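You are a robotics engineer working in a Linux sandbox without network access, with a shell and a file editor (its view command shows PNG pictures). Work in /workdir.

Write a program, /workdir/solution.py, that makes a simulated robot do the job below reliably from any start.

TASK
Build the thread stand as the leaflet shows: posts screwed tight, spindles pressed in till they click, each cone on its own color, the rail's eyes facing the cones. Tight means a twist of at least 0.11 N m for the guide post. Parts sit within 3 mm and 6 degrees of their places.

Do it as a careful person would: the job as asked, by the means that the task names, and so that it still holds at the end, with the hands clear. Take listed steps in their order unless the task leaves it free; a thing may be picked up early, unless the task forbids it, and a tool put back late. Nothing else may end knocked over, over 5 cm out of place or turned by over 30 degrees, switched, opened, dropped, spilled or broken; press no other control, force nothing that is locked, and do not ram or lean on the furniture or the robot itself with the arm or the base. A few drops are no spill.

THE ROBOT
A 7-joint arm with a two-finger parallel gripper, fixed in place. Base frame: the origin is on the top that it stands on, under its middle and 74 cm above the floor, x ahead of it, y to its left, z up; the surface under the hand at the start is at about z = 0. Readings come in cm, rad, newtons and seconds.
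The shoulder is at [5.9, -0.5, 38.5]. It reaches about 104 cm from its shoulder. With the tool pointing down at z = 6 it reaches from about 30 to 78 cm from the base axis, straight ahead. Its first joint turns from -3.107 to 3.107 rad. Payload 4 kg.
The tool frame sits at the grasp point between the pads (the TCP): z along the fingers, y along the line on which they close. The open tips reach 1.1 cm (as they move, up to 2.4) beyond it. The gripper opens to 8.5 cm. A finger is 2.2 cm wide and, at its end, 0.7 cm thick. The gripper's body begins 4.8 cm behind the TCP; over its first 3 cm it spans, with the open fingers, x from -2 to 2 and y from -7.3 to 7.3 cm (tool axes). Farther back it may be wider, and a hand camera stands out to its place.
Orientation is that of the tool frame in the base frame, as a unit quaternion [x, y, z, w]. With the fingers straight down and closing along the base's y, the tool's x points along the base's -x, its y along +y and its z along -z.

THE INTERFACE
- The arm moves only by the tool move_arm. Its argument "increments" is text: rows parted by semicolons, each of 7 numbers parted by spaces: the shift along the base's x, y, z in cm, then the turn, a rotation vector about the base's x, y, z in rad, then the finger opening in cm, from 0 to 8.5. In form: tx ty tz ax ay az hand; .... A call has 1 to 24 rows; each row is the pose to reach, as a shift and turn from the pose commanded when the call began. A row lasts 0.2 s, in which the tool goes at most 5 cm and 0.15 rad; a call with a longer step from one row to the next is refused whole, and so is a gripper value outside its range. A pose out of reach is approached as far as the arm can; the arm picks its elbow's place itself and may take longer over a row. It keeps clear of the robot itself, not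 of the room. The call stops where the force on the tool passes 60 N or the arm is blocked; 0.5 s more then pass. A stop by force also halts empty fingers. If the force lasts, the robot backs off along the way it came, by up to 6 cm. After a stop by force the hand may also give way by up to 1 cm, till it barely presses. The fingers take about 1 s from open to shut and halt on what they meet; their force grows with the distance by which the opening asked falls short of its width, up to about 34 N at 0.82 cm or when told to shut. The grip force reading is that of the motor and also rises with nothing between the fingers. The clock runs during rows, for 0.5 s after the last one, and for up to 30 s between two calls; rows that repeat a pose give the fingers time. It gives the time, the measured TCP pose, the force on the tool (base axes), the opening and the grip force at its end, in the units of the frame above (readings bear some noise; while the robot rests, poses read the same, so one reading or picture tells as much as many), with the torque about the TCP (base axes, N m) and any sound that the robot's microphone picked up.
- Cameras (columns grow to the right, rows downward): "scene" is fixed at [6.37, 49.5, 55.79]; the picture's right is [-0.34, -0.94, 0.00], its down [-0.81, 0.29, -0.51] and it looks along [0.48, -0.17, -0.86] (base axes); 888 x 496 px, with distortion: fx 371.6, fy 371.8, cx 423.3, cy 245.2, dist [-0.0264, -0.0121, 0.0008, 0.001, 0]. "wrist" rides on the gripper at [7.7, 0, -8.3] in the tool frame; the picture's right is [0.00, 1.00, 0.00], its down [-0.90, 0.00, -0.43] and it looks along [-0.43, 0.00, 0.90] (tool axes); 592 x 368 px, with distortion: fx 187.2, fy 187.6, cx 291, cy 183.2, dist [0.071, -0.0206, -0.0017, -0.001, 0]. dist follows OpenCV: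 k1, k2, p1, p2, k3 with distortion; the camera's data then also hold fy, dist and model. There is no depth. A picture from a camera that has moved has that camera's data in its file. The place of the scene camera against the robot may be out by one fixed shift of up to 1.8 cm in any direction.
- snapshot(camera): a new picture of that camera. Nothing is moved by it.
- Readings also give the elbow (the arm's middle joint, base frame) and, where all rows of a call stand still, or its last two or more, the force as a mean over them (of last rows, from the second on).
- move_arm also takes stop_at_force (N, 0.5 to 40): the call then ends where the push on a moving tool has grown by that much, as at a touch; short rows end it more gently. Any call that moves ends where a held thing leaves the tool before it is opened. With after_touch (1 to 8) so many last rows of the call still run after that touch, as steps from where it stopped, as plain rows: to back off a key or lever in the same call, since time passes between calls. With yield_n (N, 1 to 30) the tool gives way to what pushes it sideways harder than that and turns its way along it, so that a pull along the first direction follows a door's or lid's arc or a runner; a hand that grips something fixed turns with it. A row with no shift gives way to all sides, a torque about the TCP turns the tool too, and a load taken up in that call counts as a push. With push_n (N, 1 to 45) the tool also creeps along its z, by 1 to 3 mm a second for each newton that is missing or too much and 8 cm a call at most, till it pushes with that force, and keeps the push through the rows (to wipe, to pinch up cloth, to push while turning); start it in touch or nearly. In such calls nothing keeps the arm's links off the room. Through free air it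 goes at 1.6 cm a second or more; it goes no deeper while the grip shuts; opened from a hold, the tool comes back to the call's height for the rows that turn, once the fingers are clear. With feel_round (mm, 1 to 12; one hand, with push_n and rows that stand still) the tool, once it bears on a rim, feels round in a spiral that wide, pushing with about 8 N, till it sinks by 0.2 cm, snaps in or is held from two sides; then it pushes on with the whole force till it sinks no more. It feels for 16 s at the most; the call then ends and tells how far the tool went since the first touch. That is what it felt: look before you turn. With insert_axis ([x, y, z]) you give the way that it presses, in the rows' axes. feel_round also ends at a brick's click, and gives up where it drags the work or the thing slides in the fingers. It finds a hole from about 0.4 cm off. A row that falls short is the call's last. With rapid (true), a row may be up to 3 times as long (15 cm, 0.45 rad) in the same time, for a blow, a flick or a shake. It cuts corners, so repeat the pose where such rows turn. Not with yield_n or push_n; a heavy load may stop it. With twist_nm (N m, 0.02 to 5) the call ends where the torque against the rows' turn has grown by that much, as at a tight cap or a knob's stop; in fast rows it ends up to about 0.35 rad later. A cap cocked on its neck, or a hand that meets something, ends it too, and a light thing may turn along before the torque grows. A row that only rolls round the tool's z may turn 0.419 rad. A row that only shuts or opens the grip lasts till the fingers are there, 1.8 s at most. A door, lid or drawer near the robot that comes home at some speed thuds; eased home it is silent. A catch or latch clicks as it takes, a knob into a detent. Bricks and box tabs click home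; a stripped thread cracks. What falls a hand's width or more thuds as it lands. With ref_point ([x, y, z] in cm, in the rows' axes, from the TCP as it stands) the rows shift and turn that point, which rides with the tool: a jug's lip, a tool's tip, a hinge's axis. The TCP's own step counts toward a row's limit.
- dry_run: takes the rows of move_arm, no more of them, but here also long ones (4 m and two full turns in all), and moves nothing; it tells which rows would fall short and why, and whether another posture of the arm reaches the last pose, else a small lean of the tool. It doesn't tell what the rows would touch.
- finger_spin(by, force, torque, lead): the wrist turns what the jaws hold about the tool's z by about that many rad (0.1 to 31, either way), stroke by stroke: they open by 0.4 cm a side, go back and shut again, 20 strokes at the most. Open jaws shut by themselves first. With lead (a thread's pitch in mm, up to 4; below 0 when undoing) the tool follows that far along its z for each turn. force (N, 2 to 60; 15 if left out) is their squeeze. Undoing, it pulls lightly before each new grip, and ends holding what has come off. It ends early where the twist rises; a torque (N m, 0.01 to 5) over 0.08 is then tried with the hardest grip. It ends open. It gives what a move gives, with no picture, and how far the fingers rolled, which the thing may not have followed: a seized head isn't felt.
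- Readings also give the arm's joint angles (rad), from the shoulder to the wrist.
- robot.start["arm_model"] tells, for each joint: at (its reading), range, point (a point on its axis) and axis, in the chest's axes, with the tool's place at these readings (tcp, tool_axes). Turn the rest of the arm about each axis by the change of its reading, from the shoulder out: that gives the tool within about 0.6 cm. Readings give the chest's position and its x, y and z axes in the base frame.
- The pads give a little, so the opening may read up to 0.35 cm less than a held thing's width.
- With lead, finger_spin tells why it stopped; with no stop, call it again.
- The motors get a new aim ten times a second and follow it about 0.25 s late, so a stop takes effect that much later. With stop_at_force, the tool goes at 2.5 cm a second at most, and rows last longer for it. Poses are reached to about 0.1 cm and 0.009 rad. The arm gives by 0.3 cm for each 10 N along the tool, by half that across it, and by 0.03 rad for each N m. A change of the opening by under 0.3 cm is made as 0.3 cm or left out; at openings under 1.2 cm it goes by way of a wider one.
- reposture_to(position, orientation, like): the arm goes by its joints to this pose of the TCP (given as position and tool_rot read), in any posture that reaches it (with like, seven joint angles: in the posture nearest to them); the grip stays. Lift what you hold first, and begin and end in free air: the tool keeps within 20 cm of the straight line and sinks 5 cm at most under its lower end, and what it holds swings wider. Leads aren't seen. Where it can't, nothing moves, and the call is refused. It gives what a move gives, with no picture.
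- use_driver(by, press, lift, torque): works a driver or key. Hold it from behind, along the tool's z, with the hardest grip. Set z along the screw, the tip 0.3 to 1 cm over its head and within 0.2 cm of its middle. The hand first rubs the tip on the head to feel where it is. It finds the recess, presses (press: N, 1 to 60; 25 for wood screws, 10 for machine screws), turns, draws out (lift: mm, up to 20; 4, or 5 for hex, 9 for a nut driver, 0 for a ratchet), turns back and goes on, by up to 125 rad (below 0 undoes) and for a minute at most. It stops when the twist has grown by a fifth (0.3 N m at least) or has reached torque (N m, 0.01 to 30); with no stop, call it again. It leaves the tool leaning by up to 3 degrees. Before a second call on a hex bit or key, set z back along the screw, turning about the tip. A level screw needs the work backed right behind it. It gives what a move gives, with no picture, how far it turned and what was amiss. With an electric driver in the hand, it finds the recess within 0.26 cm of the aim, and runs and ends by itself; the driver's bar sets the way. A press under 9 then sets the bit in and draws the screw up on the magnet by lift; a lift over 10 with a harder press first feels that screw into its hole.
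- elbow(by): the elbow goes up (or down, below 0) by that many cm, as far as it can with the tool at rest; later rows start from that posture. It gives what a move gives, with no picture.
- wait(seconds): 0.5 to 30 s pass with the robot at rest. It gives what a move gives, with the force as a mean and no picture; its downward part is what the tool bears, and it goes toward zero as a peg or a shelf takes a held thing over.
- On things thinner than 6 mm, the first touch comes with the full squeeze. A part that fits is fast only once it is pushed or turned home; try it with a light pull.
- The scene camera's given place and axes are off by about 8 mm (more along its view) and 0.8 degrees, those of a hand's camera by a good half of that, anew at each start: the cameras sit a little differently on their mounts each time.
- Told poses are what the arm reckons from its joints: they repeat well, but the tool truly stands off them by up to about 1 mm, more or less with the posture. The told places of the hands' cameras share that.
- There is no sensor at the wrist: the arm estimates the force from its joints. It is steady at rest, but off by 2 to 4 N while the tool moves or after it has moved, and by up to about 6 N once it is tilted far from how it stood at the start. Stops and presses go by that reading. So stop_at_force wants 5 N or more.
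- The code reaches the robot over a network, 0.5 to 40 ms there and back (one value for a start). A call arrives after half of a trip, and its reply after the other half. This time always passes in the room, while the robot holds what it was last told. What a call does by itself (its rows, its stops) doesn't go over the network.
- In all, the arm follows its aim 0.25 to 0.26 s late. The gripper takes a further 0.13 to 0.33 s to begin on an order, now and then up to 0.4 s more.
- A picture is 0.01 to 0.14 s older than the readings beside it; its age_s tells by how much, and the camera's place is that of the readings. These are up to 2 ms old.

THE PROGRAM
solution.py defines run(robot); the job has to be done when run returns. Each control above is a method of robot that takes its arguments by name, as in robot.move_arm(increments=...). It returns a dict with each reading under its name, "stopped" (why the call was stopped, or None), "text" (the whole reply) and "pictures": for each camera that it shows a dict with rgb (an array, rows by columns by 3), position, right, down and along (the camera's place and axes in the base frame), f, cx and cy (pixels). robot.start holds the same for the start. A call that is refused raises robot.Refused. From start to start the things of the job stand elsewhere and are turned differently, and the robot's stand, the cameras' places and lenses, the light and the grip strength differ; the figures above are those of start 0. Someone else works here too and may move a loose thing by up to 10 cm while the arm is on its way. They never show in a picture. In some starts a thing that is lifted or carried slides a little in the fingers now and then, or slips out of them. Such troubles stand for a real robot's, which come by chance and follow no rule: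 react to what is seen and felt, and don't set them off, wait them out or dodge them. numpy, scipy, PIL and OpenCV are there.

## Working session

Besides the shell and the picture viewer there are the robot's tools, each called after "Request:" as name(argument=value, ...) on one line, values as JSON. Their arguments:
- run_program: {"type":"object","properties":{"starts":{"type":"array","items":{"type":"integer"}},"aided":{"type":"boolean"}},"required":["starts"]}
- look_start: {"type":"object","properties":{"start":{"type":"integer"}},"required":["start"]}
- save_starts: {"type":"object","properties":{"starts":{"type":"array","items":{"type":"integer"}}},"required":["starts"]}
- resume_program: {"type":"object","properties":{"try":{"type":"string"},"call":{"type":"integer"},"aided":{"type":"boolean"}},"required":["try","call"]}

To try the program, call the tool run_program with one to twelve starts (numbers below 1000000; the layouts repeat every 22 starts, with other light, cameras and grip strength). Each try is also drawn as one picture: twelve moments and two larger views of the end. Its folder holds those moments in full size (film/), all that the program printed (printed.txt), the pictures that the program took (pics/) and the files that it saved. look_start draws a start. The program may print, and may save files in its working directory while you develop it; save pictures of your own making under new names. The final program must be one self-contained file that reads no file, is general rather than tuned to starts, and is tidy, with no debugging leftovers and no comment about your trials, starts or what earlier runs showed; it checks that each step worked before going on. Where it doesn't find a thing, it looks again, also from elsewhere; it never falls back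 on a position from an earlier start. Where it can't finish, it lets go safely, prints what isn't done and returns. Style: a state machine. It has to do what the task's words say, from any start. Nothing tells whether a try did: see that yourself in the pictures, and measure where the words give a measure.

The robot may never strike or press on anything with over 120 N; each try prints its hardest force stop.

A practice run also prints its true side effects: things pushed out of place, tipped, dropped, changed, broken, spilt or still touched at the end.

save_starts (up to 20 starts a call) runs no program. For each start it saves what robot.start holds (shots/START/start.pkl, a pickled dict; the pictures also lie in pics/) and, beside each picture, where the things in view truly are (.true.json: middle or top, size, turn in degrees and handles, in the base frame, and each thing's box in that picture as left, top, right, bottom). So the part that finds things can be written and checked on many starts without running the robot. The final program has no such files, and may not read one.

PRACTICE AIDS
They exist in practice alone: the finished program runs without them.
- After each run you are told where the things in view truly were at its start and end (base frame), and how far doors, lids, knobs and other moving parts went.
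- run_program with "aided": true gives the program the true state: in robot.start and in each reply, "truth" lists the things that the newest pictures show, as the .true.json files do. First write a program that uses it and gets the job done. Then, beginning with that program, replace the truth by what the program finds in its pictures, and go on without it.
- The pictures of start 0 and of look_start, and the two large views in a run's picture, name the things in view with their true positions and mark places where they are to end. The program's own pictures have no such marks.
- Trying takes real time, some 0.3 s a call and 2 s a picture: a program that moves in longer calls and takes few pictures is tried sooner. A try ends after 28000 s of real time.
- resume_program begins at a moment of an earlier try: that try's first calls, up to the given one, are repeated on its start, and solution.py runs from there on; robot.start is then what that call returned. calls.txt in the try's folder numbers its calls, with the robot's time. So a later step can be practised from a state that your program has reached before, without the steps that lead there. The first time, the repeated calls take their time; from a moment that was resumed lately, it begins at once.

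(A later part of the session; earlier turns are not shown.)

```bash
cd /workdir && cat src/70_job.py
```

```text
# ---------------------------------------------------------------- the job

MOST_STEPS, MOST_TRIES, MOST_TOUCHES = 500, 14, 7  # in all; fresh starts for a seat; goes at a seat with one grip
HOVER = 1.8  # of a carried part over its first touch
TIGHT, POST_TORQUE = 0.11, 0.25  # N m
HARDEST_PRESS = 48


def dither(count):
    """Level shifts that wind outward from none, for a part that misses its seat."""
    return 0.05 * np.sqrt(count) * heading(2.4 * count)


class Job:
    """A state machine: each state is a method that returns the next one, or None at the end."""

    def __init__(self, robot):
        self.robot, self.scene = robot, Scene()
        self.arm = Arm(robot, self.scene)
        self.planner = Planner(self.arm)
        self.seats = seats_of(self.scene)
        self.seat = self.part = self.plan = self.inspected = None
        self.views = []
        self.touches = self.surveys = self.final_checks = 0

    def run(self):
        state, steps = self.find_base, 0
        while state:
            steps += 1
            try:
                state = state() if steps < MOST_STEPS else self.finish()
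            except (Setback, self.robot.Refused) as trouble:
                print(f"{state.__name__}: {trouble}")
                state = self.recover if steps < MOST_STEPS + 3 else None
        missing = [seat.name for seat in self.seats if seat.part is None]
        print("Not done: " + "; ".join(missing) if missing else "The thread stand is built.")

    # -- getting to know the table

    def find_base(self):
        scene, arm = self.scene, self.arm
        self.surveys += 1
        if self.surveys > 4:
            return self.finish
        fixed = View(self.robot.snapshot(camera="scene")["pictures"]["scene"], np.zeros(6))
        aim = fixed.pose.p - fixed.pose.axis * fixed.pose.p[2] / fixed.pose.axis[2]
        scene.base, alike = search_base([fixed], aim, 40)
        here, there = bearing(arm.tool.p - arm.shoulder), bearing(aim - arm.shoulder)
        targets = [at_height(arm.shoulder, 0) + 58 * heading(a) for a in (there, here, 2 * there - here)]
        for target in ([scene.base.p] if alike > 0.75 else []) + targets:
            self.views = [arm.look_at(target, 40, 0, 15 * DEG)]
            scene.base, alike = search_base(self.views, target, 35)
            if alike > 0.75:
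                return self.survey
        raise Setback("the base is not to be seen")

    def survey(self):
        """Sees the whole mat from high up, and learns how the wrist camera sits."""
        scene, arm = self.scene, self.arm
        middle = scene.base([*BOARD_MIDDLE, 0])
        sideways = heading(bearing(middle - arm.shoulder) + np.pi / 2)
        for offset, roll, pitch in ((-24, 0, 15), (-8, 90, 0), (8, -90, 0), (24, 0, 15), (34, 0, 25)):
            self.views.append(arm.look_at(middle + offset * sideways, 37, roll * DEG, pitch * DEG))
        scene.learn_colour(self.views)
        for view in self.views:
            scene.classify(view)
        scene.mount, scene.base, miss = calibrate(self.views, scene.base)
        scene.mat, alike = search_mat(self.views, middle)
        if miss > 0.5 or alike < 0.4:
            raise Setback("the pictures of the base and the mat do not agree")
        scene.bank = search_bank(self.views, scene.mat)
        self.find_parts()
        scene.holders = []
        scene.add_holder(scene.posts)
        scene.add_holder(scene.spindles)
        scene.surveyed = True
        return self.calibrate_closely

    def calibrate_closely(self):
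        scene = self.scene
        close = [self.arm.look_at(scene.base.p, 20, roll * DEG, pitch * DEG)
                 for roll, pitch in ((-90, 0), (0, 12), (90, 0), (90, -24))]
        mount, base, miss = calibrate(self.views + close, scene.base)
        if miss > 0.35:
            scene.surveyed = False
            raise Setback("the base has moved while it was measured")
        scene.mount, scene.base = mount, base
        for part in scene.others():
            scene.measure(part, self.views)
        return self.choose if all(part.pose for part in scene.parts) else self.search_table

    def find_parts(self):
        """Checks every loose part against the last views, then looks for those not seen; tells whether all are."""
        scene = self.scene
        for part in scene.others():
            if not part.done and any(scene.is_missing(part, view) for view in self.views):
                part.pose = None
        for part in scene.parts:
            if part.pose is None:
                scene.search(part, self.views)
        return all(part.pose for part in scene.parts)

    def search_table(self):
        """Looks the mat over from new places until every part is found again."""
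        scene, arm = self.scene, self.arm
        for stations in (((0, 0, 0), (26, 0, 0), (-26, 0, 0)),
                         ((-38, 0, 45), (-10, -8, -90), (14, -8, 90), (42, 0, -45)),
                         ((24, 10, 90), (0, 12, -90), (-24, 10, 90))):
            self.views = [arm.look_at(scene.mat([x, y, 0]), 37, roll * DEG, 12 * DEG * (roll == 0))
                          for x, y, roll in stations]
            scene.track_base(self.views)
            if self.find_parts():
                break
        return self.choose

    # -- picking a part up

    def choose(self):
        """Takes the next open seat and the part that is easiest to bring there."""
        base = self.scene.base
        self.seat = seat = next((seat for seat in self.seats if seat.part is None), None)
        if seat is None:
            return self.check_all
        seat.tries += 1
        parts = [part for part in seat.parts if part.pose and not part.done]
        if not parts:
            seat.tries += 3
            return self.search_table if seat.tries <= MOST_TRIES else self.finish
        self.part = part = min(parts, key=lambda part: (not seat.holds(part, base), not part.upright,
                                                        np.linalg.norm(part.middle - base([*seat.place, 0]))))
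        if part.home and seat.holds(part, base):
            return self.accept
        if seat.tries > MOST_TRIES:
            return self.finish
        self.arm.right_elbow()
        return self.make_plan if part.upright or part is self.inspected else self.inspect

    def inspect(self):
        """Measures the part closely from two sides."""
        scene, arm, part = self.scene, self.arm, self.part
        self.views = []
        for _ in range(2):
            self.views.append(arm.look_at(part.middle, 24, pitch=12 * DEG, unlike=self.views))
        scene.track_base(self.views)
        if scene.measure(part, self.views, rough=True) < 0.6 and not scene.search(part, self.views, part.middle, 30):
            return self.search_table
        self.inspected = part
        return self.choose if self.find_parts() or self.seat.tries > 3 else self.search_table

    def make_plan(self):
        part, seat, planner = self.part, self.seat, self.planner
        self.inspected = None
        if seat.shape in (POST, SPINDLE) and seat.holds(part, self.scene.base):
            self.plan = planner.in_place(part)
        else:
            self.plan = (planner.to_seat(part, seat) or planner.to_free_spot(part, seat) or [None, None])[1]
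        if self.plan is None:
            raise Setback(f"there is no way to grip the {part.name}")
        return self.approach

    def approach(self):
        """Goes over the part, and measures it once more from there."""
        scene, arm, part, plan = self.scene, self.arm, self.part, self.plan
        hold = part.pose.inverse() @ plan.pick
        gates = [plan.pick.shifted(-back * plan.pick.axis) for back in np.arange(5, 12)]
        tips = np.array([part.distance(gate([0, 0, 2.4])) for gate in gates])
        gate = gates[np.argmax(np.minimum(tips, 3))]
        arm.travel(arm.line([arm.coordinates(gate)] * 2, 1)[0], plan.opening)
        view, before, middle = arm.look(), part.pose, part.middle
        scene.track_base([view])
        if scene.measure(part, [view]) < FOUND or np.linalg.norm(part.middle - middle) > 0.7:
            print(f"the {part.name} is not where it was")
            return self.inspect
        if self.seat.tries < 4 and any(scene.is_missing(other, view) for other in scene.others(part) if not other.done):
            print("another part is not where it was")
            return self.search_table
        if part.upright:
            part.pose = Pose(part.pose.p, swing(before.axis, part.pose.axis) @ before.R)
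            plan.pick = plan.pick.shifted(part.pose(hold.p) - plan.pick.p)
            grip = plan.pick.inverse() @ part.pose
            plan.grip = Pose(grip.p * [1, 0, 1], swing(grip.axis, grip.axis * [1, 0, 1]) @ grip.R)
        else:
            plan.pick = part.pose @ hold
        return self.grip

    def grip(self):
        arm, part, plan = self.arm, self.part, self.plan
        back = (plan.pick.p - arm.tool.p) @ plan.pick.axis
        arm.go_straight(plan.pick.shifted(-min(back, 5) * plan.pick.axis))
        if arm.go_straight(plan.pick, step=0.5, stop_at_force=10):
            raise Setback(f"the hand met something on its way to the {part.name}")
        arm.set_fingers(0)
        if abs(arm.width - plan.width) > 0.45:
            raise Setback(f"the fingers closed on {arm.width:.1f} cm, not on the {part.name}")
        arm.held, arm.held_width, arm.grip = part, arm.width, plan.grip
        part.pose, part.home, self.touches = arm.tool @ arm.grip, False, 0
        return self.carry if plan.goal else self.sink

    # -- bringing it to its seat

    def carry(self):
        """Lifts the part and brings it over its goal."""
        arm, seat = self.arm, self.seat
        if arm.gaps([arm.tool])[0] < 1.2:
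            arm.back_out(UP)
        if self.plan.seated:
            self.plan = self.planner.onward(self.part, seat)
        rise = HOVER + (seat.entry - seat.home if self.plan.seated else 0)
        arm.travel((self.plan.goal @ arm.grip.inverse()).shifted(rise * UP))
        return self.align if self.plan.seated else self.put_down

    def measure_in_hand(self):
        """Measures how the part lies in the fingers, and gives the picture."""
        arm = self.arm
        view = arm.look()
        if self.scene.measure_held(arm.held, arm.tool, view) < 0.3:
            print(f"the {arm.held.name} is hard to make out in the fingers")
            arm.held.pose = arm.tool @ arm.grip
        arm.grip = arm.tool.inverse() @ arm.held.pose
        return view

    def put_down(self):
        """Sets the part on the mat, to grip it afresh."""
        arm, part, goal = self.arm, self.part, self.plan.goal
        self.measure_in_hand()
        arm.bring(arm.grip.p, part.pose.p, swing(part.pose.axis, goal.axis))
        arm.lower(max(part.pose.p[2] - goal.p[2], 0), 7)
        self.withdraw()
        return self.inspect

    def withdraw(self):
        self.arm.let_go()
        self.arm.back_out(-self.arm.tool.axis)

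    def height(self):
        """Of the held part's lower end over the base's top."""
        return self.part.pose.p[2] - self.scene.base.p[2]

    def align(self):
        """Measures part and base in one picture, and brings the part upright to just over its seat."""
        scene, arm, part, seat = self.scene, self.arm, self.part, self.seat
        self.touches += 1
        if self.touches > MOST_TOUCHES:
            raise Setback(f"the {part.name} does not go into its seat")
        scene.track_base([self.measure_in_hand()])
        if seat.shape is RAIL:
            foot, axis = UP * RAIL.length / 2, part.pose.R[:, 1] * np.sign(part.pose.R[2, 1])
            goal = scene.base([*seat.place, seat.entry + RAIL.half[1] + HOVER])
        else:
            foot, axis = np.zeros(3), part.pose.axis
            goal = scene.base([*seat.place, seat.entry + 0.5]) + dither(self.touches - 1)
        lean = angle_between(axis, UP)
        if lean > 5 * DEG or np.linalg.norm((part.pose(foot) - goal)[:2]) > 1.5:
            print(f"the {part.name} has slid in the fingers, or the base has moved")
            return self.carry
        if lean > 1 * DEG:
            arm.bring(arm.grip(foot), part.pose(foot), swing(axis, UP))
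        if seat.shape is RAIL:
            return self.mount_rail
        arm.bring(arm.grip(foot), goal)
        return self.sink

    def sink(self):
        """Pushes a round part gently down into its seat, feeling for the way if it bears on a rim."""
        arm, part, seat = self.arm, self.part, self.seat
        arm.lower(max(self.height() - seat.home, 0), 9)
        if self.height() > seat.sunk and seat.shape in (POST, SPINDLE, CUSHION):
            arm.follow([arm.aim] * 2, push_n=12, feel_round=3, insert_axis=[0, 0, -1])
        if self.height() > seat.sunk:
            self.measure_in_hand()
        if self.height() > seat.sunk:
            arm.go_straight(Pose(arm.tool.p + (seat.entry + HOVER - self.height()) * UP, arm.aim.R), step=0.6)
            return self.align
        if not arm.stopped:
            arm.go_straight(arm.tool)
        if seat.shape not in (POST, SPINDLE):
            part.home = True
        if part.home or tilt_of(arm.tool) > 6 * DEG or np.linalg.norm(arm.grip.inverse().p[:2]) > 0.4:
            return self.release
        return self.screw if seat.shape is POST else self.press

    def screw(self):
        arm, part = self.arm, self.part
        arm.held = None
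        for _ in range(4):
            arm.note(self.robot.finger_spin(by=31, lead=1.0, torque=POST_TORQUE))
            arm.opening = arm.width
            if arm.stopped:
                break
        slipping = re.search(r"at about ([0-9.]+) N m", arm.stopped)
        part.home = "torque asked" in arm.stopped or bool(slipping and float(slipping.group(1)) > 1.4 * TIGHT)
        if not part.home:
            raise Setback(f"the post has not come tight: {arm.stopped}")
        return self.release

    def press(self):
        """Presses harder and harder till the click, giving way to the side; with no click, tries a light pull."""
        arm, part = self.arm, self.part
        start, slack = arm.aim, arm.force
        while not part.home and not arm.stopped_hard and (arm.force - slack)[2] < HARDEST_PRESS and (start.p - arm.aim.p)[2] < 5:
            arm.shift(0.015 * (arm.force - slack) * [1, 1, 0] - 0.35 * UP, step=0.2)
        bottom = Pose(arm.tool.p, start.R)
        if not part.home:
            arm.go_straight(bottom.shifted(0.6 * UP), step=0.4)
            part.home = arm.tool.p[2] - bottom.p[2] < 0.35
        arm.go_straight(bottom, step=0.6)
        return self.release

    def find_pins(self):
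        """The tops of the two pins in the order of the rail's holes, from a look past the rail at the nearer post."""
        scene, arm, rail = self.scene, self.arm, self.part
        sides = [arm.aim.shifted(side * scene.base.R[:, 1]) for side in (-3.2, 3.2)]
        arm.go_straight(sides[np.argmax(np.minimum(arm.gaps(sides), 1.5) + [arm.reaches(side) for side in sides])])
        view = arm.look()
        scene.track_base([view])
        pins = scene.base(np.c_[STUDS, [POST.length] * 2])
        pins = pins if (pins[1] - pins[0]) @ rail.pose.axis > 0 else pins[::-1]
        post = min(scene.posts, key=lambda post: np.linalg.norm(post.middle - view.pose.p))
        if scene.measure(post, [view]) > FOUND:
            offset = min(post.pose(UP * POST.length) - pins, key=np.linalg.norm)
            pins = pins + offset * [1, 1, 0] * (np.linalg.norm(offset) < 0.5)
        return pins

    def mount_rail(self):
        """Lowers the rail onto the pins; an end that bears on its pin is lifted a little and tried beside."""
        arm, rail, seat = self.arm, self.part, self.seat
        pins, middle = self.find_pins(), UP * RAIL.length / 2
        for count in range(13):
            holes = rail.pose(RAIL.hole_centres)
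            heights = holes[:, 2] - RAIL.half[1] - self.scene.base.p[2]
            if heights.max() < seat.sunk:
                rail.home = True
                return self.release
            free = heights > seat.entry - 0.5
            lift = seat.entry + 0.35 - heights[free].min() if free.any() else 0.2
            aims = np.where(free[:, None], pins + dither(count), holes)
            for _ in range(3):
                turn = wrap(bearing(aims[1] - aims[0]) - bearing(rail.pose.axis))
                arm.bring(arm.grip(middle), at_height(aims.mean(0), holes[:, 2].mean() + lift), rot(turn * UP))
                if abs(wrap(bearing(aims[1] - aims[0]) - bearing(rail.pose.axis))) < 0.004:
                    break
            arm.lower(heights.mean() + lift - seat.home, 6 if free.any() else 12)
            self.measure_in_hand()
        arm.shift((seat.entry + HOVER - heights.min()) * UP, step=0.4)
        self.touches += 1
        return self.align

    def release(self):
        """Lets go, backs off and sees whether the part has stayed in its seat."""
        scene, part = self.scene, self.part
        if part.shape is POST:
            part.pose = Pose(scene.base([*self.seat.place, 0 if part.home else THREAD]))
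        self.withdraw()
        view = self.arm.look()
        scene.track_base([view])
        if scene.measure(part, [view]) > FOUND and self.seat.holds(part, scene.base):
            return self.choose
        print(f"the {part.name} is not plainly in its seat")
        return self.inspect

    def accept(self):
        self.seat.part, self.part.done = self.part, True
        return self.choose

    def check_all(self):
        """Looks the whole stand over, and opens again any seat that does not show its part."""
        scene, arm = self.scene, self.arm
        self.final_checks += 1
        self.views = []
        for _ in range(2):
            self.views.append(arm.look_at(scene.base([*BOARD_MIDDLE, 6]), 30, pitch=12 * DEG, unlike=self.views))
        scene.track_base(self.views)
        for self.seat in self.seats:
            self.part = part = self.seat.part
            if part.shape is SPINDLE:
                continue
            if scene.measure(part, self.views, rough=part.shape is RAIL) < FOUND or not self.seat.holds(part, scene.base):
                print(f"the {part.name} is not plainly in its seat")
                if self.final_checks < 4:
                    self.seat.part, part.done = None, False
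                    return self.inspect
        return self.finish

    # -- when things go wrong

    def let_down(self):
        """Lowers what is held till it rests, lets go and gets the hand clear."""
        arm = self.arm
        if arm.held:
            arm.lower(max(arm.held.pose.p[2] - self.scene.ground(arm.held.pose.p), 0), 8)
        self.withdraw()

    def recover(self):
        """Gets the hand empty and clear, and takes stock."""
        if self.arm.held and self.plan.seated:
            self.plan.seated = False
            self.plan = self.planner.onward(self.part)
            return self.carry
        self.let_down()
        if not self.scene.surveyed:
            return self.find_base
        if self.part and self.part.pose and not self.part.done and self.part is not self.inspected:
            self.inspected = self.part
            return self.inspect
        return self.choose

    def finish(self):
        """Leaves the hand empty and well clear of everything."""
        if self.arm.held or self.arm.gaps([self.arm.tool])[0] < 1.5:
            self.let_down()
        return None


def run(robot):
    Job(robot).run()
```

```bash
cd /workdir && cat src/50_arm.py src/60_plan.py
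```

```text
# ---------------------------------------------------------------- the arm

DOWN = np.diag([1.0, -1.0, -1.0])  # the tool with its fingers down and its x along the base's x
CAMERA = np.array([7.7, 0.0, -8.3])  # in the tool's frame
WRIST_TO_TCP, WRIST_REACH = 30.95, 72.3
WIDE_OPEN = 8.5


class Setback(Exception):
    """Something did not go as planned; the job backs off and takes stock."""


class Slip(Setback):
    """The held part has left the fingers."""


def tool_at(point, yaw, pitch=0.0):
    """A tool pose whose x is headed along yaw and whose fingers are pitched that way."""
    return Pose(point, rot(yaw * UP) @ DOWN @ rot([0, pitch, 0]))


def tilt_of(tool):
    return angle_between(tool.axis, -UP)


class Arm:
    def __init__(self, robot, scene):
        self.robot, self.scene = robot, scene
        self.held = self.grip = None  # the part in the fingers, and its pose in the tool's frame
        self.held_width = 0.0
        self.opening = WIDE_OPEN
        self.note(robot.start)
        self.aim = self.tool  # the pose commanded, round which the measured one scatters
        points = np.array(robot.start["arm_model"]["point"]) + robot.start["chest position"]
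        self.shoulder = at_height(points[0], points[1][2])

    def note(self, reply, aim=None):
        """Takes in the readings after a call that was to end at the aim."""
        self.tool = Pose(reply["position"], Rotation.from_quat(reply["tool_rot"]).as_matrix())
        self.joints, self.width = reply["joint angles"], reply["grip_width"]
        self.force, self.stopped = np.array(reply["contact_force"]), reply.get("stopped") or ""
        self.aim = self.tool if self.stopped or aim is None else aim
        miss = self.aim.inverse() @ self.tool
        if abs(self.force[2]) < 4 and (np.linalg.norm(miss.p) > 0.17 or np.linalg.norm(rotvec(miss.R)) > 0.015):
            self.aim = self.tool
        part = self.held
        if part:
            part.pose = self.tool @ self.grip
            if part.shape is SPINDLE and any(sound in str(reply.get("heard")) for sound in ("snap", "click")):
                part.home = True
            if "left the tool" in self.stopped or self.width < 0.6 * self.held_width:
                self.held, part.pose = None, Pose(at_height(part.pose.p, self.scene.ground(part.pose.p)), part.pose.R)
                raise Slip(f"the {part.name} slipped out of the fingers")
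        return reply

    def span(self, tool):
        """From the shoulder to the wrist."""
        return tool.p - WRIST_TO_TCP * tool.axis - self.shoulder

    def roll(self, tool):
        """About how far the last joint is turned at a pose."""
        return wrap(bearing((swing(tool.axis, -UP) @ tool.R)[:, 0]) - bearing(self.span(tool)))

    def reaches(self, tool):
        return 30 < np.linalg.norm(self.span(tool)) < WRIST_REACH and abs(self.roll(tool)) < 168 * DEG

    def coordinates(self, tool):
        """Position, heading and lean of a pose; a straight line in them keeps the last joint in its range."""
        roll = self.roll(tool)
        if tool is self.tool:
            roll = self.joints[6] + wrap(roll - self.joints[6])
        yaw = bearing(self.span(tool)) + roll
        return np.r_[tool.p, yaw, (rot(-yaw * UP) @ rotvec(swing(-UP, tool.axis)))[:2]]

    def line(self, stops, step):
        """Poses along straight lines through coordinates, drawn in where they would be out of reach."""
        poses = []
        for a, b in zip(stops, stops[1:]):
            count = np.ceil(max(np.linalg.norm((b - a)[:3]) / step, np.linalg.norm((b - a)[3:]) / 0.1, 1e-3))
            for c in np.linspace(a, b, int(count) + 1)[1:]:
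                tool = Pose(c[:3], rot(c[3] * UP) @ rot([c[4], c[5], 0]) @ DOWN)
                span = self.span(tool)
                excess = np.hypot(*span[:2]) - np.sqrt(max(WRIST_REACH ** 2 - span[2] ** 2, 0))
                poses.append(tool.shifted(-max(excess, 0) * unit(span * [1, 1, 0])))
        return poses

    def clearance(self, tools, opening, load=None, but=(), floors=1.0):
        """The gap that the hand keeps at each pose; load is (shape, grip) of a part in it."""
        balls = hand_balls(opening)
        if load:
            own = load[0].balls()
            balls = np.vstack([balls, np.c_[load[1](own[:, :3]), own[:, 3]]])
        return self.scene.clearance(np.array([tool(balls[:, :3]) for tool in tools]), balls[:, 3], but, floors)

    def gaps(self, tools, opening=None):
        """Clearances of the hand as it is now, with what it holds."""
        if self.held:
            return self.clearance(tools, self.width, (self.held.shape, self.grip), [self.held])
        return self.clearance(tools, opening or self.opening)

    def rows(self, tools):
        steps = [(*(tool.p - self.aim.p), *rotvec(tool.R @ self.aim.R.T), self.opening) for tool in tools]
        return ";".join(" ".join(f"{value:.4f}" for value in step) for step in steps)

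    def follow(self, tools, **options):
        """Moves through poses a row apart; tells whether it was stopped on the way."""
        for i in range(0, len(tools), 24):
            self.note(self.robot.move_arm(increments=self.rows(tools[i:i + 24]), **options), tools[i:i + 24][-1])
            if self.stopped:
                return True
        return False

    def can_follow(self, tools):
        """Asks the robot whether it could go through these poses."""
        picked = [tools[i] for i in np.unique(np.linspace(0, len(tools) - 1, 24).round().astype(int))]
        try:
            return "fall short" not in self.robot.dry_run(increments=self.rows(picked))["text"]
        except self.robot.Refused:
            return False

    def route(self, goal, opening):
        """The lowest way to a pose, up, over and down, that keeps clear of everything; None if there is none."""
        start, end = self.coordinates(self.tool), self.coordinates(goal)
        margin = min(1.5, *(self.gaps([self.tool, goal], opening) - 0.15))
        step = 2.5 if self.held else 3.5
        for height in [None, *np.arange(max(start[2], end[2]), 44, 2.5)]:
            a, b = (np.r_[c[:2], height or c[2], c[3:]] for c in (start, end))
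            for turns in ([], [np.r_[a[:3], b[3:]]], [np.r_[b[:3], a[3:]]]):
                stops = [start, a, *turns, b, end]
                stops = [c for c, last in zip(stops, [None, *stops]) if last is None or np.abs(c - last).max() > 1e-6]
                if len(stops) == 1:
                    return [goal]
                if self.gaps(self.line(stops, 1.2), opening).min() > margin:
                    tools = self.line(stops, step)
                    if self.can_follow(tools):
                        return tools
        return None

    def travel(self, goal, opening=None):
        """Goes to a pose through free air."""
        opening = 0.0 if self.held else opening or self.opening
        if abs(opening - self.opening) > 0.3 and self.gaps([self.tool], opening)[0] > 0.3:
            self.set_fingers(opening)
        tools = self.route(goal, self.opening)
        if tools is None:
            raise Setback("there is no free way for the hand")
        if self.follow(tools + tools[-1:]) or np.linalg.norm(self.tool.p - goal.p) > 0.8:
            raise Setback("the arm was stopped on its way")
        if abs(opening - self.opening) > 0.3:
            self.set_fingers(opening)

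    def go_straight(self, goal, step=1.0, **options):
        """Goes straight to a pose nearby; tells whether it was stopped on the way."""
        shift, turn = goal.p - self.aim.p, rotvec(goal.R @ self.aim.R.T)
        count = int(max(np.linalg.norm(shift) / step, np.linalg.norm(turn) / 0.06)) + 1
        return self.follow([Pose(self.aim.p + t * shift, rot(t * turn) @ self.aim.R)
                            for t in np.linspace(0, 1, count + 1)[1:]], **options)

    def shift(self, by, step=1.0, **options):
        return self.go_straight(self.aim.shifted(by), step, **options)

    def bring(self, own, point, turn=np.eye(3)):
        """Brings a point of the tool's frame to a point nearby, turning the tool as well."""
        goal = Pose(point - turn @ self.tool.R @ own, turn @ self.aim.R)
        self.go_straight(goal)
        if self.aim is self.tool and not self.stopped:
            self.go_straight(goal)

    def lower(self, by, force):
        """Goes down to a touch that is due after so far, slowly at the last; tells whether it touched."""
        depths = np.r_[np.arange(by - 1.0, 0.2, -0.45)[::-1], np.arange(by + 1.0, max(by - 0.9, 0.05), -0.2)[::-1]]
        return self.follow([self.aim.shifted(-depth * UP) for depth in depths], stop_at_force=force)

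    def back_out(self, way, most=14.0):
        """Moves the way given until the hand and its load are in free air."""
        lengths = np.arange(0.5, most, 0.5)
        tools = [self.tool.shifted(way * length) for length in lengths]
        gaps = np.where([np.linalg.norm(self.span(tool)) < WRIST_REACH + 0.5 for tool in tools], self.gaps(tools), -9)
        self.go_straight(Pose(tools[np.argmax(np.minimum(gaps, 1.7))].p, self.aim.R), step=1.2)

    def set_fingers(self, opening):
        self.opening = float(np.clip(opening, 0, WIDE_OPEN))
        self.follow([self.aim] * 2)

    def let_go(self):
        self.held = None
        self.set_fingers(self.width + 1.3)

    def right_elbow(self):
        """Brings the elbow back up if it has wandered to one side."""
        if abs(self.joints[2]) > 0.8:
            self.note(self.robot.elbow(by=15), self.aim)

    def look(self):
        """A picture from the wrist camera."""
        picture = self.robot.snapshot(camera="wrist")["pictures"]["wrist"]
        view = View(picture, self.scene.mount, self.tool, self.width)
        if self.scene.mat_colour is not None:
            self.scene.classify(view)
        return view

    def viewpoint(self, target, distance, roll, pitch):
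        """The tool pose that has the target ahead of the fingers in the picture, from this distance."""
        tool = tool_at([0, 0, 0], bearing(target - self.shoulder) + roll, pitch)
        return tool.shifted(target - tool(CAMERA + distance * np.array([-0.21, 0, 0.98])))

    def look_at(self, target, distance, roll=None, pitch=0.0, unlike=()):
        """Takes a picture of a point from a free place, near the angles asked and unlike the views given."""
        roll = np.clip(self.roll(self.tool), -2, 2) if roll is None else roll
        choices = []
        for more, turn, lean in grid([0, 4, 9], np.arange(-135, 136, 22.5) * DEG, np.arange(-24, 37, 12) * DEG):
            tool = self.viewpoint(target, distance + more, turn, lean)
            if self.reaches(tool) and all(angle_between(tool(CAMERA) - target, v.pose.p - target) > 0.4 for v in unlike):
                choices.append((more / 10 + abs(turn - roll) / 2 + 2 * abs(lean - pitch), tool))
        for _, tool in sorted(choices, key=lambda choice: choice[0])[:40]:
            if self.gaps([tool], WIDE_OPEN)[0] > 2 and self.route(tool, self.opening):
                self.travel(tool, WIDE_OPEN)
                return self.look()
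        raise Setback("there is no place to look from")


# ---------------------------------------------------------------- choosing grips and places

MOST_TILT = 52 * DEG  # of the tool from straight down


class Seat:
    """A part's place on the base. Heights are those of the part's lower end over the base's top."""

    def __init__(self, name, parts, place, entry, sunk, home):
        self.name, self.parts, self.place, self.shape = name, parts, place, parts[0].shape
        self.entry, self.sunk, self.home = entry, sunk, home  # at the first touch; surely in; as far as it is pushed
        self.part, self.tries = None, 0

    def holds(self, part, base):
        """Whether a part is in this seat, fastened or not."""
        pose = base.inverse() @ part.pose
        if self.shape is RAIL:
            holes = np.array(sorted(pose(RAIL.hole_centres), key=lambda hole: hole[0]))
            return pose.R[1, 0] < 0 and np.abs(holes - np.c_[STUDS, [self.home + RAIL.half[1]] * 2]).max() < 0.5
        play = 0.5 if self.shape in (POST, SPINDLE, CUSHION) else 0.3
        return angle_between(pose.axis, UP) < 5 * DEG and pose.p[2] < self.sunk and np.linalg.norm(pose.p[:2] - self.place) < play


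def seats_of(scene):
    """The seats in the leaflet's order."""
    return [*(Seat("a guide post screwed onto its stud", scene.posts, stud, STUD_HEIGHT, 0.75, THREAD) for stud in STUDS),
            *(Seat(f"a spindle pressed into the {colour} ring", scene.spindles, place, 0.0, -0.7, -1.2)
              for colour, place in RINGS.items()),
            *(Seat(f"the {colour} cone on its spindle", [scene.cones[colour]], place, 7.0, 0.6, 0.0)
              for colour, place in RINGS.items()),
            Seat("the pincushion in the brass ring", [scene.cushion], BRASS_RING, BRASS_HEIGHT, 0.3, 0.0),
            Seat("the rail on the posts' pins", [scene.rail], (0.0, STUDS[0][1]), POST.length, 14.85, 14.5)]


def rail_at(underside, eyes):
    """The level rail with the middle of its underside at a point and its eyes headed that way."""
    x = heading(eyes)
    pose = Pose([0, 0, 0], np.column_stack([x, UP, np.cross(x, UP)]))
    return pose.shifted(underside - pose([0, -RAIL.half[1], RAIL.length / 2]))


def turned_over(rail):
    """The rail's pose as it reads from its other end; it looks the same either way."""
    return rail @ Pose(RAIL.length * UP, DOWN)


class Plan:
    """Where to grip a part and where to take it."""

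    def __init__(self, pick, grip, width, goal=None, seated=False):
        self.pick, self.grip, self.width = pick, grip, width  # grip: the part's pose in the tool's frame
        self.goal, self.seated = goal, seated  # the part's pose at the end; none where it stays in place

    @property
    def opening(self):
        return self.width + 1.8


class Planner:
    def __init__(self, arm):
        self.arm, self.scene = arm, arm.scene

    def grips(self, part):
        """Yields (cost, tool pose in the part's frame, width) for all the ways to hold a part."""
        shape = part.shape
        if shape is RAIL:
            flat = abs(part.pose.R[2, 1]) > 0.6
            for offset, turn in grid([2.7, 5.0], np.arange(0, 360, 90) * DEG):
                if (abs(np.sin(turn)) > 0.5) == flat:
                    for way in (-1, 1):
                        pose = Pose(UP * shape.length / 2, rot(turn * UP) @ DOWN @ rot([0, way * np.pi / 2, 0]))
                        yield offset / 3, pose @ Pose([-offset, 0, 0]), 2 * RAIL.half[0 if flat else 1]
            return
        heights = {POST: (12.8, 10, 7.5), SPINDLE: (5.95, 5.0), CUSHION: (3.25, 2.5, 1.6)}.get(shape, (6.3, 4.7))
        pitches = (0, 10, 20, 28, 36, 44) if part.upright else (42, 50, 66, 90, 114, 135)
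        for rank, height in enumerate(heights):
            width = 2 * (shape.r.max() if shape is CUSHION else shape.radius(height - 1.5 * (shape.r.max() > 2)))
            for pitch in {sign * p for p in pitches for sign in (-1, 1)}:
                for turn in np.arange(0, 360, 15) * DEG:
                    yield 0.5 * rank + abs(pitch) / 15, tool_at(height * UP, turn, pitch * DEG), width

    def picks(self, part):
        """Yields the plans to pick a part up that are in reach and clear, the easiest first, with their costs."""
        arm, choices = self.arm, []
        for cost, hold, width in self.grips(part):
            for lean in ((0, -6, 6, -12, 12) if part.shape is RAIL else (0,)):
                pick = part.pose @ level([0, 0, 0], lean * DEG) @ hold
                if tilt_of(pick) < MOST_TILT and arm.reaches(pick) and arm.reaches(pick.shifted(2 * UP)):
                    choices.append((cost + abs(lean) / 6 + 3 * abs(pick.R[2, 1]) + (arm.roll(pick) / 2.2) ** 4
                                    + 0.1 * abs(arm.roll(pick) - arm.roll(arm.tool)), len(choices), hold, pick, width))
        for cost, _, hold, pick, width in sorted(choices):
            lift = self.lift_off_ground(part, pick, width)
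            if lift is None:
                continue
            plan = Plan(pick @ Pose(lift), (hold @ Pose(lift)).inverse(), width)
            way_in = [plan.pick.shifted(-back * plan.pick.axis) for back in (0, 1.5, 3, 5, 7)]
            gap = min(arm.clearance(way_in, plan.opening, but=[part], floors=10).min(),
                      arm.clearance(way_in[:1], width, but=[part], floors=10)[0])
            if gap > 0.3:
                yield cost + 2 * max(1.3 - gap, 0), plan

    def lift_off_ground(self, part, pick, width):
        """The shift, in the tool's frame, that keeps the fingertips off the ground and still on a lying part."""
        if part.upright:
            return np.zeros(3)
        axis = part.pose.axis @ pick.R
        away = -unit((UP - axis[2] * axis) * [1, 0, 1])
        tips = grid([-1.1, 1.1], [-width / 2 - 0.7, width / 2 + 0.7], [fingertip(width)])
        short = (self.scene.ground(pick(tips)) + 0.17 - pick(tips)[:, 2]).max()
        lift = max(short, 0) / max((pick.R @ away)[2], 0.2)
        return lift * away if (-tips @ away).max() - lift > 0.25 else None

    def best_place(self, part, plan, goals, entry):
        """The (cost, goal) at which a part can best be lowered by entry with this grip; None if at none."""
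        arm, choices = self.arm, []
        for cost, goal in goals:
            tool = goal @ plan.grip.inverse()
            if tilt_of(tool) < MOST_TILT and arm.reaches(tool) and arm.reaches(tool.shifted((entry + 2) * UP)):
                roll = arm.roll(tool)
                choices.append((cost + (roll / 2.2) ** 4 + 0.15 * abs(roll - arm.roll(plan.pick)), len(choices), goal, tool))
        best = None
        for cost, _, goal, tool in sorted(choices)[:30]:
            if best and cost >= best[0]:
                break
            ways = [tool.shifted(h * UP) for h in np.arange(0, entry + 3, 1.5)] + [tool.shifted(-h * tool.axis) for h in (2, 4, 6)]
            gap = arm.clearance(ways, plan.width + 1.2, but=[part], floors=10).min()
            if gap > 0.3 and (best is None or cost + 2 * max(2 - gap, 0) < best[0]):
                best = cost + 2 * max(2 - gap, 0), goal
        return best

    def seat_goals(self, seat):
        point = self.scene.base([*seat.place, seat.home])
        if seat.shape is RAIL:
            goal = rail_at(point, self.scene.base.yaw - np.pi / 2)
            return [(0, goal), (0, turned_over(goal))]
        return [(0, level(point, yaw)) for yaw in np.arange(0, 360, 15) * DEG]

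    def free_goals(self, part, lying):
        """Poses on the roomiest spot of the mat at which a part can be gripped afresh."""
        scene, arm = self.scene, self.arm
        spots = scene.mat(grid(np.arange(-38, 39, 2), np.arange(-12, 13, 2), [0]))
        room = np.min([solid.distance(spots + 0.5 * UP) for solid in [scene.board(), *scene.holders, *scene.others(part)]], 0)
        far = np.linalg.norm((spots - arm.shoulder)[:, :2], axis=-1)
        merit = np.minimum(room, 11) - (far - 60).clip(0) * 0.4 - 0.03 * np.linalg.norm(spots - part.middle, axis=-1)
        goals = []
        for rank in range(3):
            spot = spots[np.argmax(merit)]
            merit[np.linalg.norm(spots - spot, axis=-1) < 5] = -np.inf
            for yaw in np.arange(0, 360, 15) * DEG:
                goal = level(spot, yaw)
                if lying:
                    origin, axis = scene.lying(part.shape, spot[None], heading(yaw)[None])
                    level_now = rot(wrap(yaw - bearing(part.pose.axis)) * UP) @ part.pose.R
                    goal = Pose(origin[0], swing(level_now[:, 2], axis[0]) @ level_now)
                balls = part.shape.balls()
                if scene.clearance(goal(balls[:, :3]) + 0.3 * UP, balls[:, 3], [part], 10) > 1.5:
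                    goals.append((rank, goal))
        return goals

    def pair(self, part, goals, entry, seated):
        """The best plan that takes a part to one of the goals, with its cost; None if there is none."""
        best, tried = None, 0
        for cost, plan in self.picks(part):
            if not any(tilt_of(goal @ plan.grip.inverse()) < MOST_TILT for _, goal in goals):
                continue
            place, tried = self.best_place(part, plan, goals, entry), tried + 1
            if place and (best is None or cost + place[0] < best[0]):
                plan.goal, plan.seated = place[1], seated
                best = cost + place[0], plan
            if tried > (12 if best else 80):
                break
        return best

    def in_place(self, part):
        """A plan to grip a part from straight above where it stands; None if there is none."""
        plans = [(cost, plan) for cost, plan in self.picks(part) if tilt_of(plan.pick) < 5 * DEG]
        return min(plans, key=lambda choice: choice[0])[1] if plans else None

    def to_seat(self, part, seat):
        return self.pair(part, self.seat_goals(seat), seat.entry - seat.home, True)

    def onward(self, part, seat=None):
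        """A plan for the part in the fingers: to the seat if it can go there as it is held, or else to a free spot."""
        plan = Plan(self.arm.tool, self.arm.grip, self.arm.width)
        place = seat and self.best_place(part, plan, self.seat_goals(seat), seat.entry - seat.home)
        plan.seated = bool(place)
        for lying in ([True] if part.shape is RAIL else [False, True]):
            place = place or self.best_place(part, plan, self.free_goals(part, lying), 0)
        if not place:
            raise Setback(f"there is no place for the {part.name}")
        plan.goal = place[1]
        return plan

    def to_free_spot(self, part, seat):
        """A plan that stands a part up, or else lays it where it can be picked up for its seat."""
        if part.shape not in (POST, SPINDLE, RAIL):
            found = self.pair(part, self.free_goals(part, False), 0, False)
            if found or part.upright:
                return found
        goals, now = [], part.pose
        for cost, part.pose in self.free_goals(part, True)[::2]:
            onward = self.seat_goals(seat)[:2]
            for ease, plan in self.picks(part):
                if any(tilt_of(goal @ plan.grip.inverse()) < MOST_TILT for _, goal in onward):
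                    goals.append((cost + ease, part.pose))
                    break
        part.pose = now
        return self.pair(part, goals, 0, False) if goals else None
```

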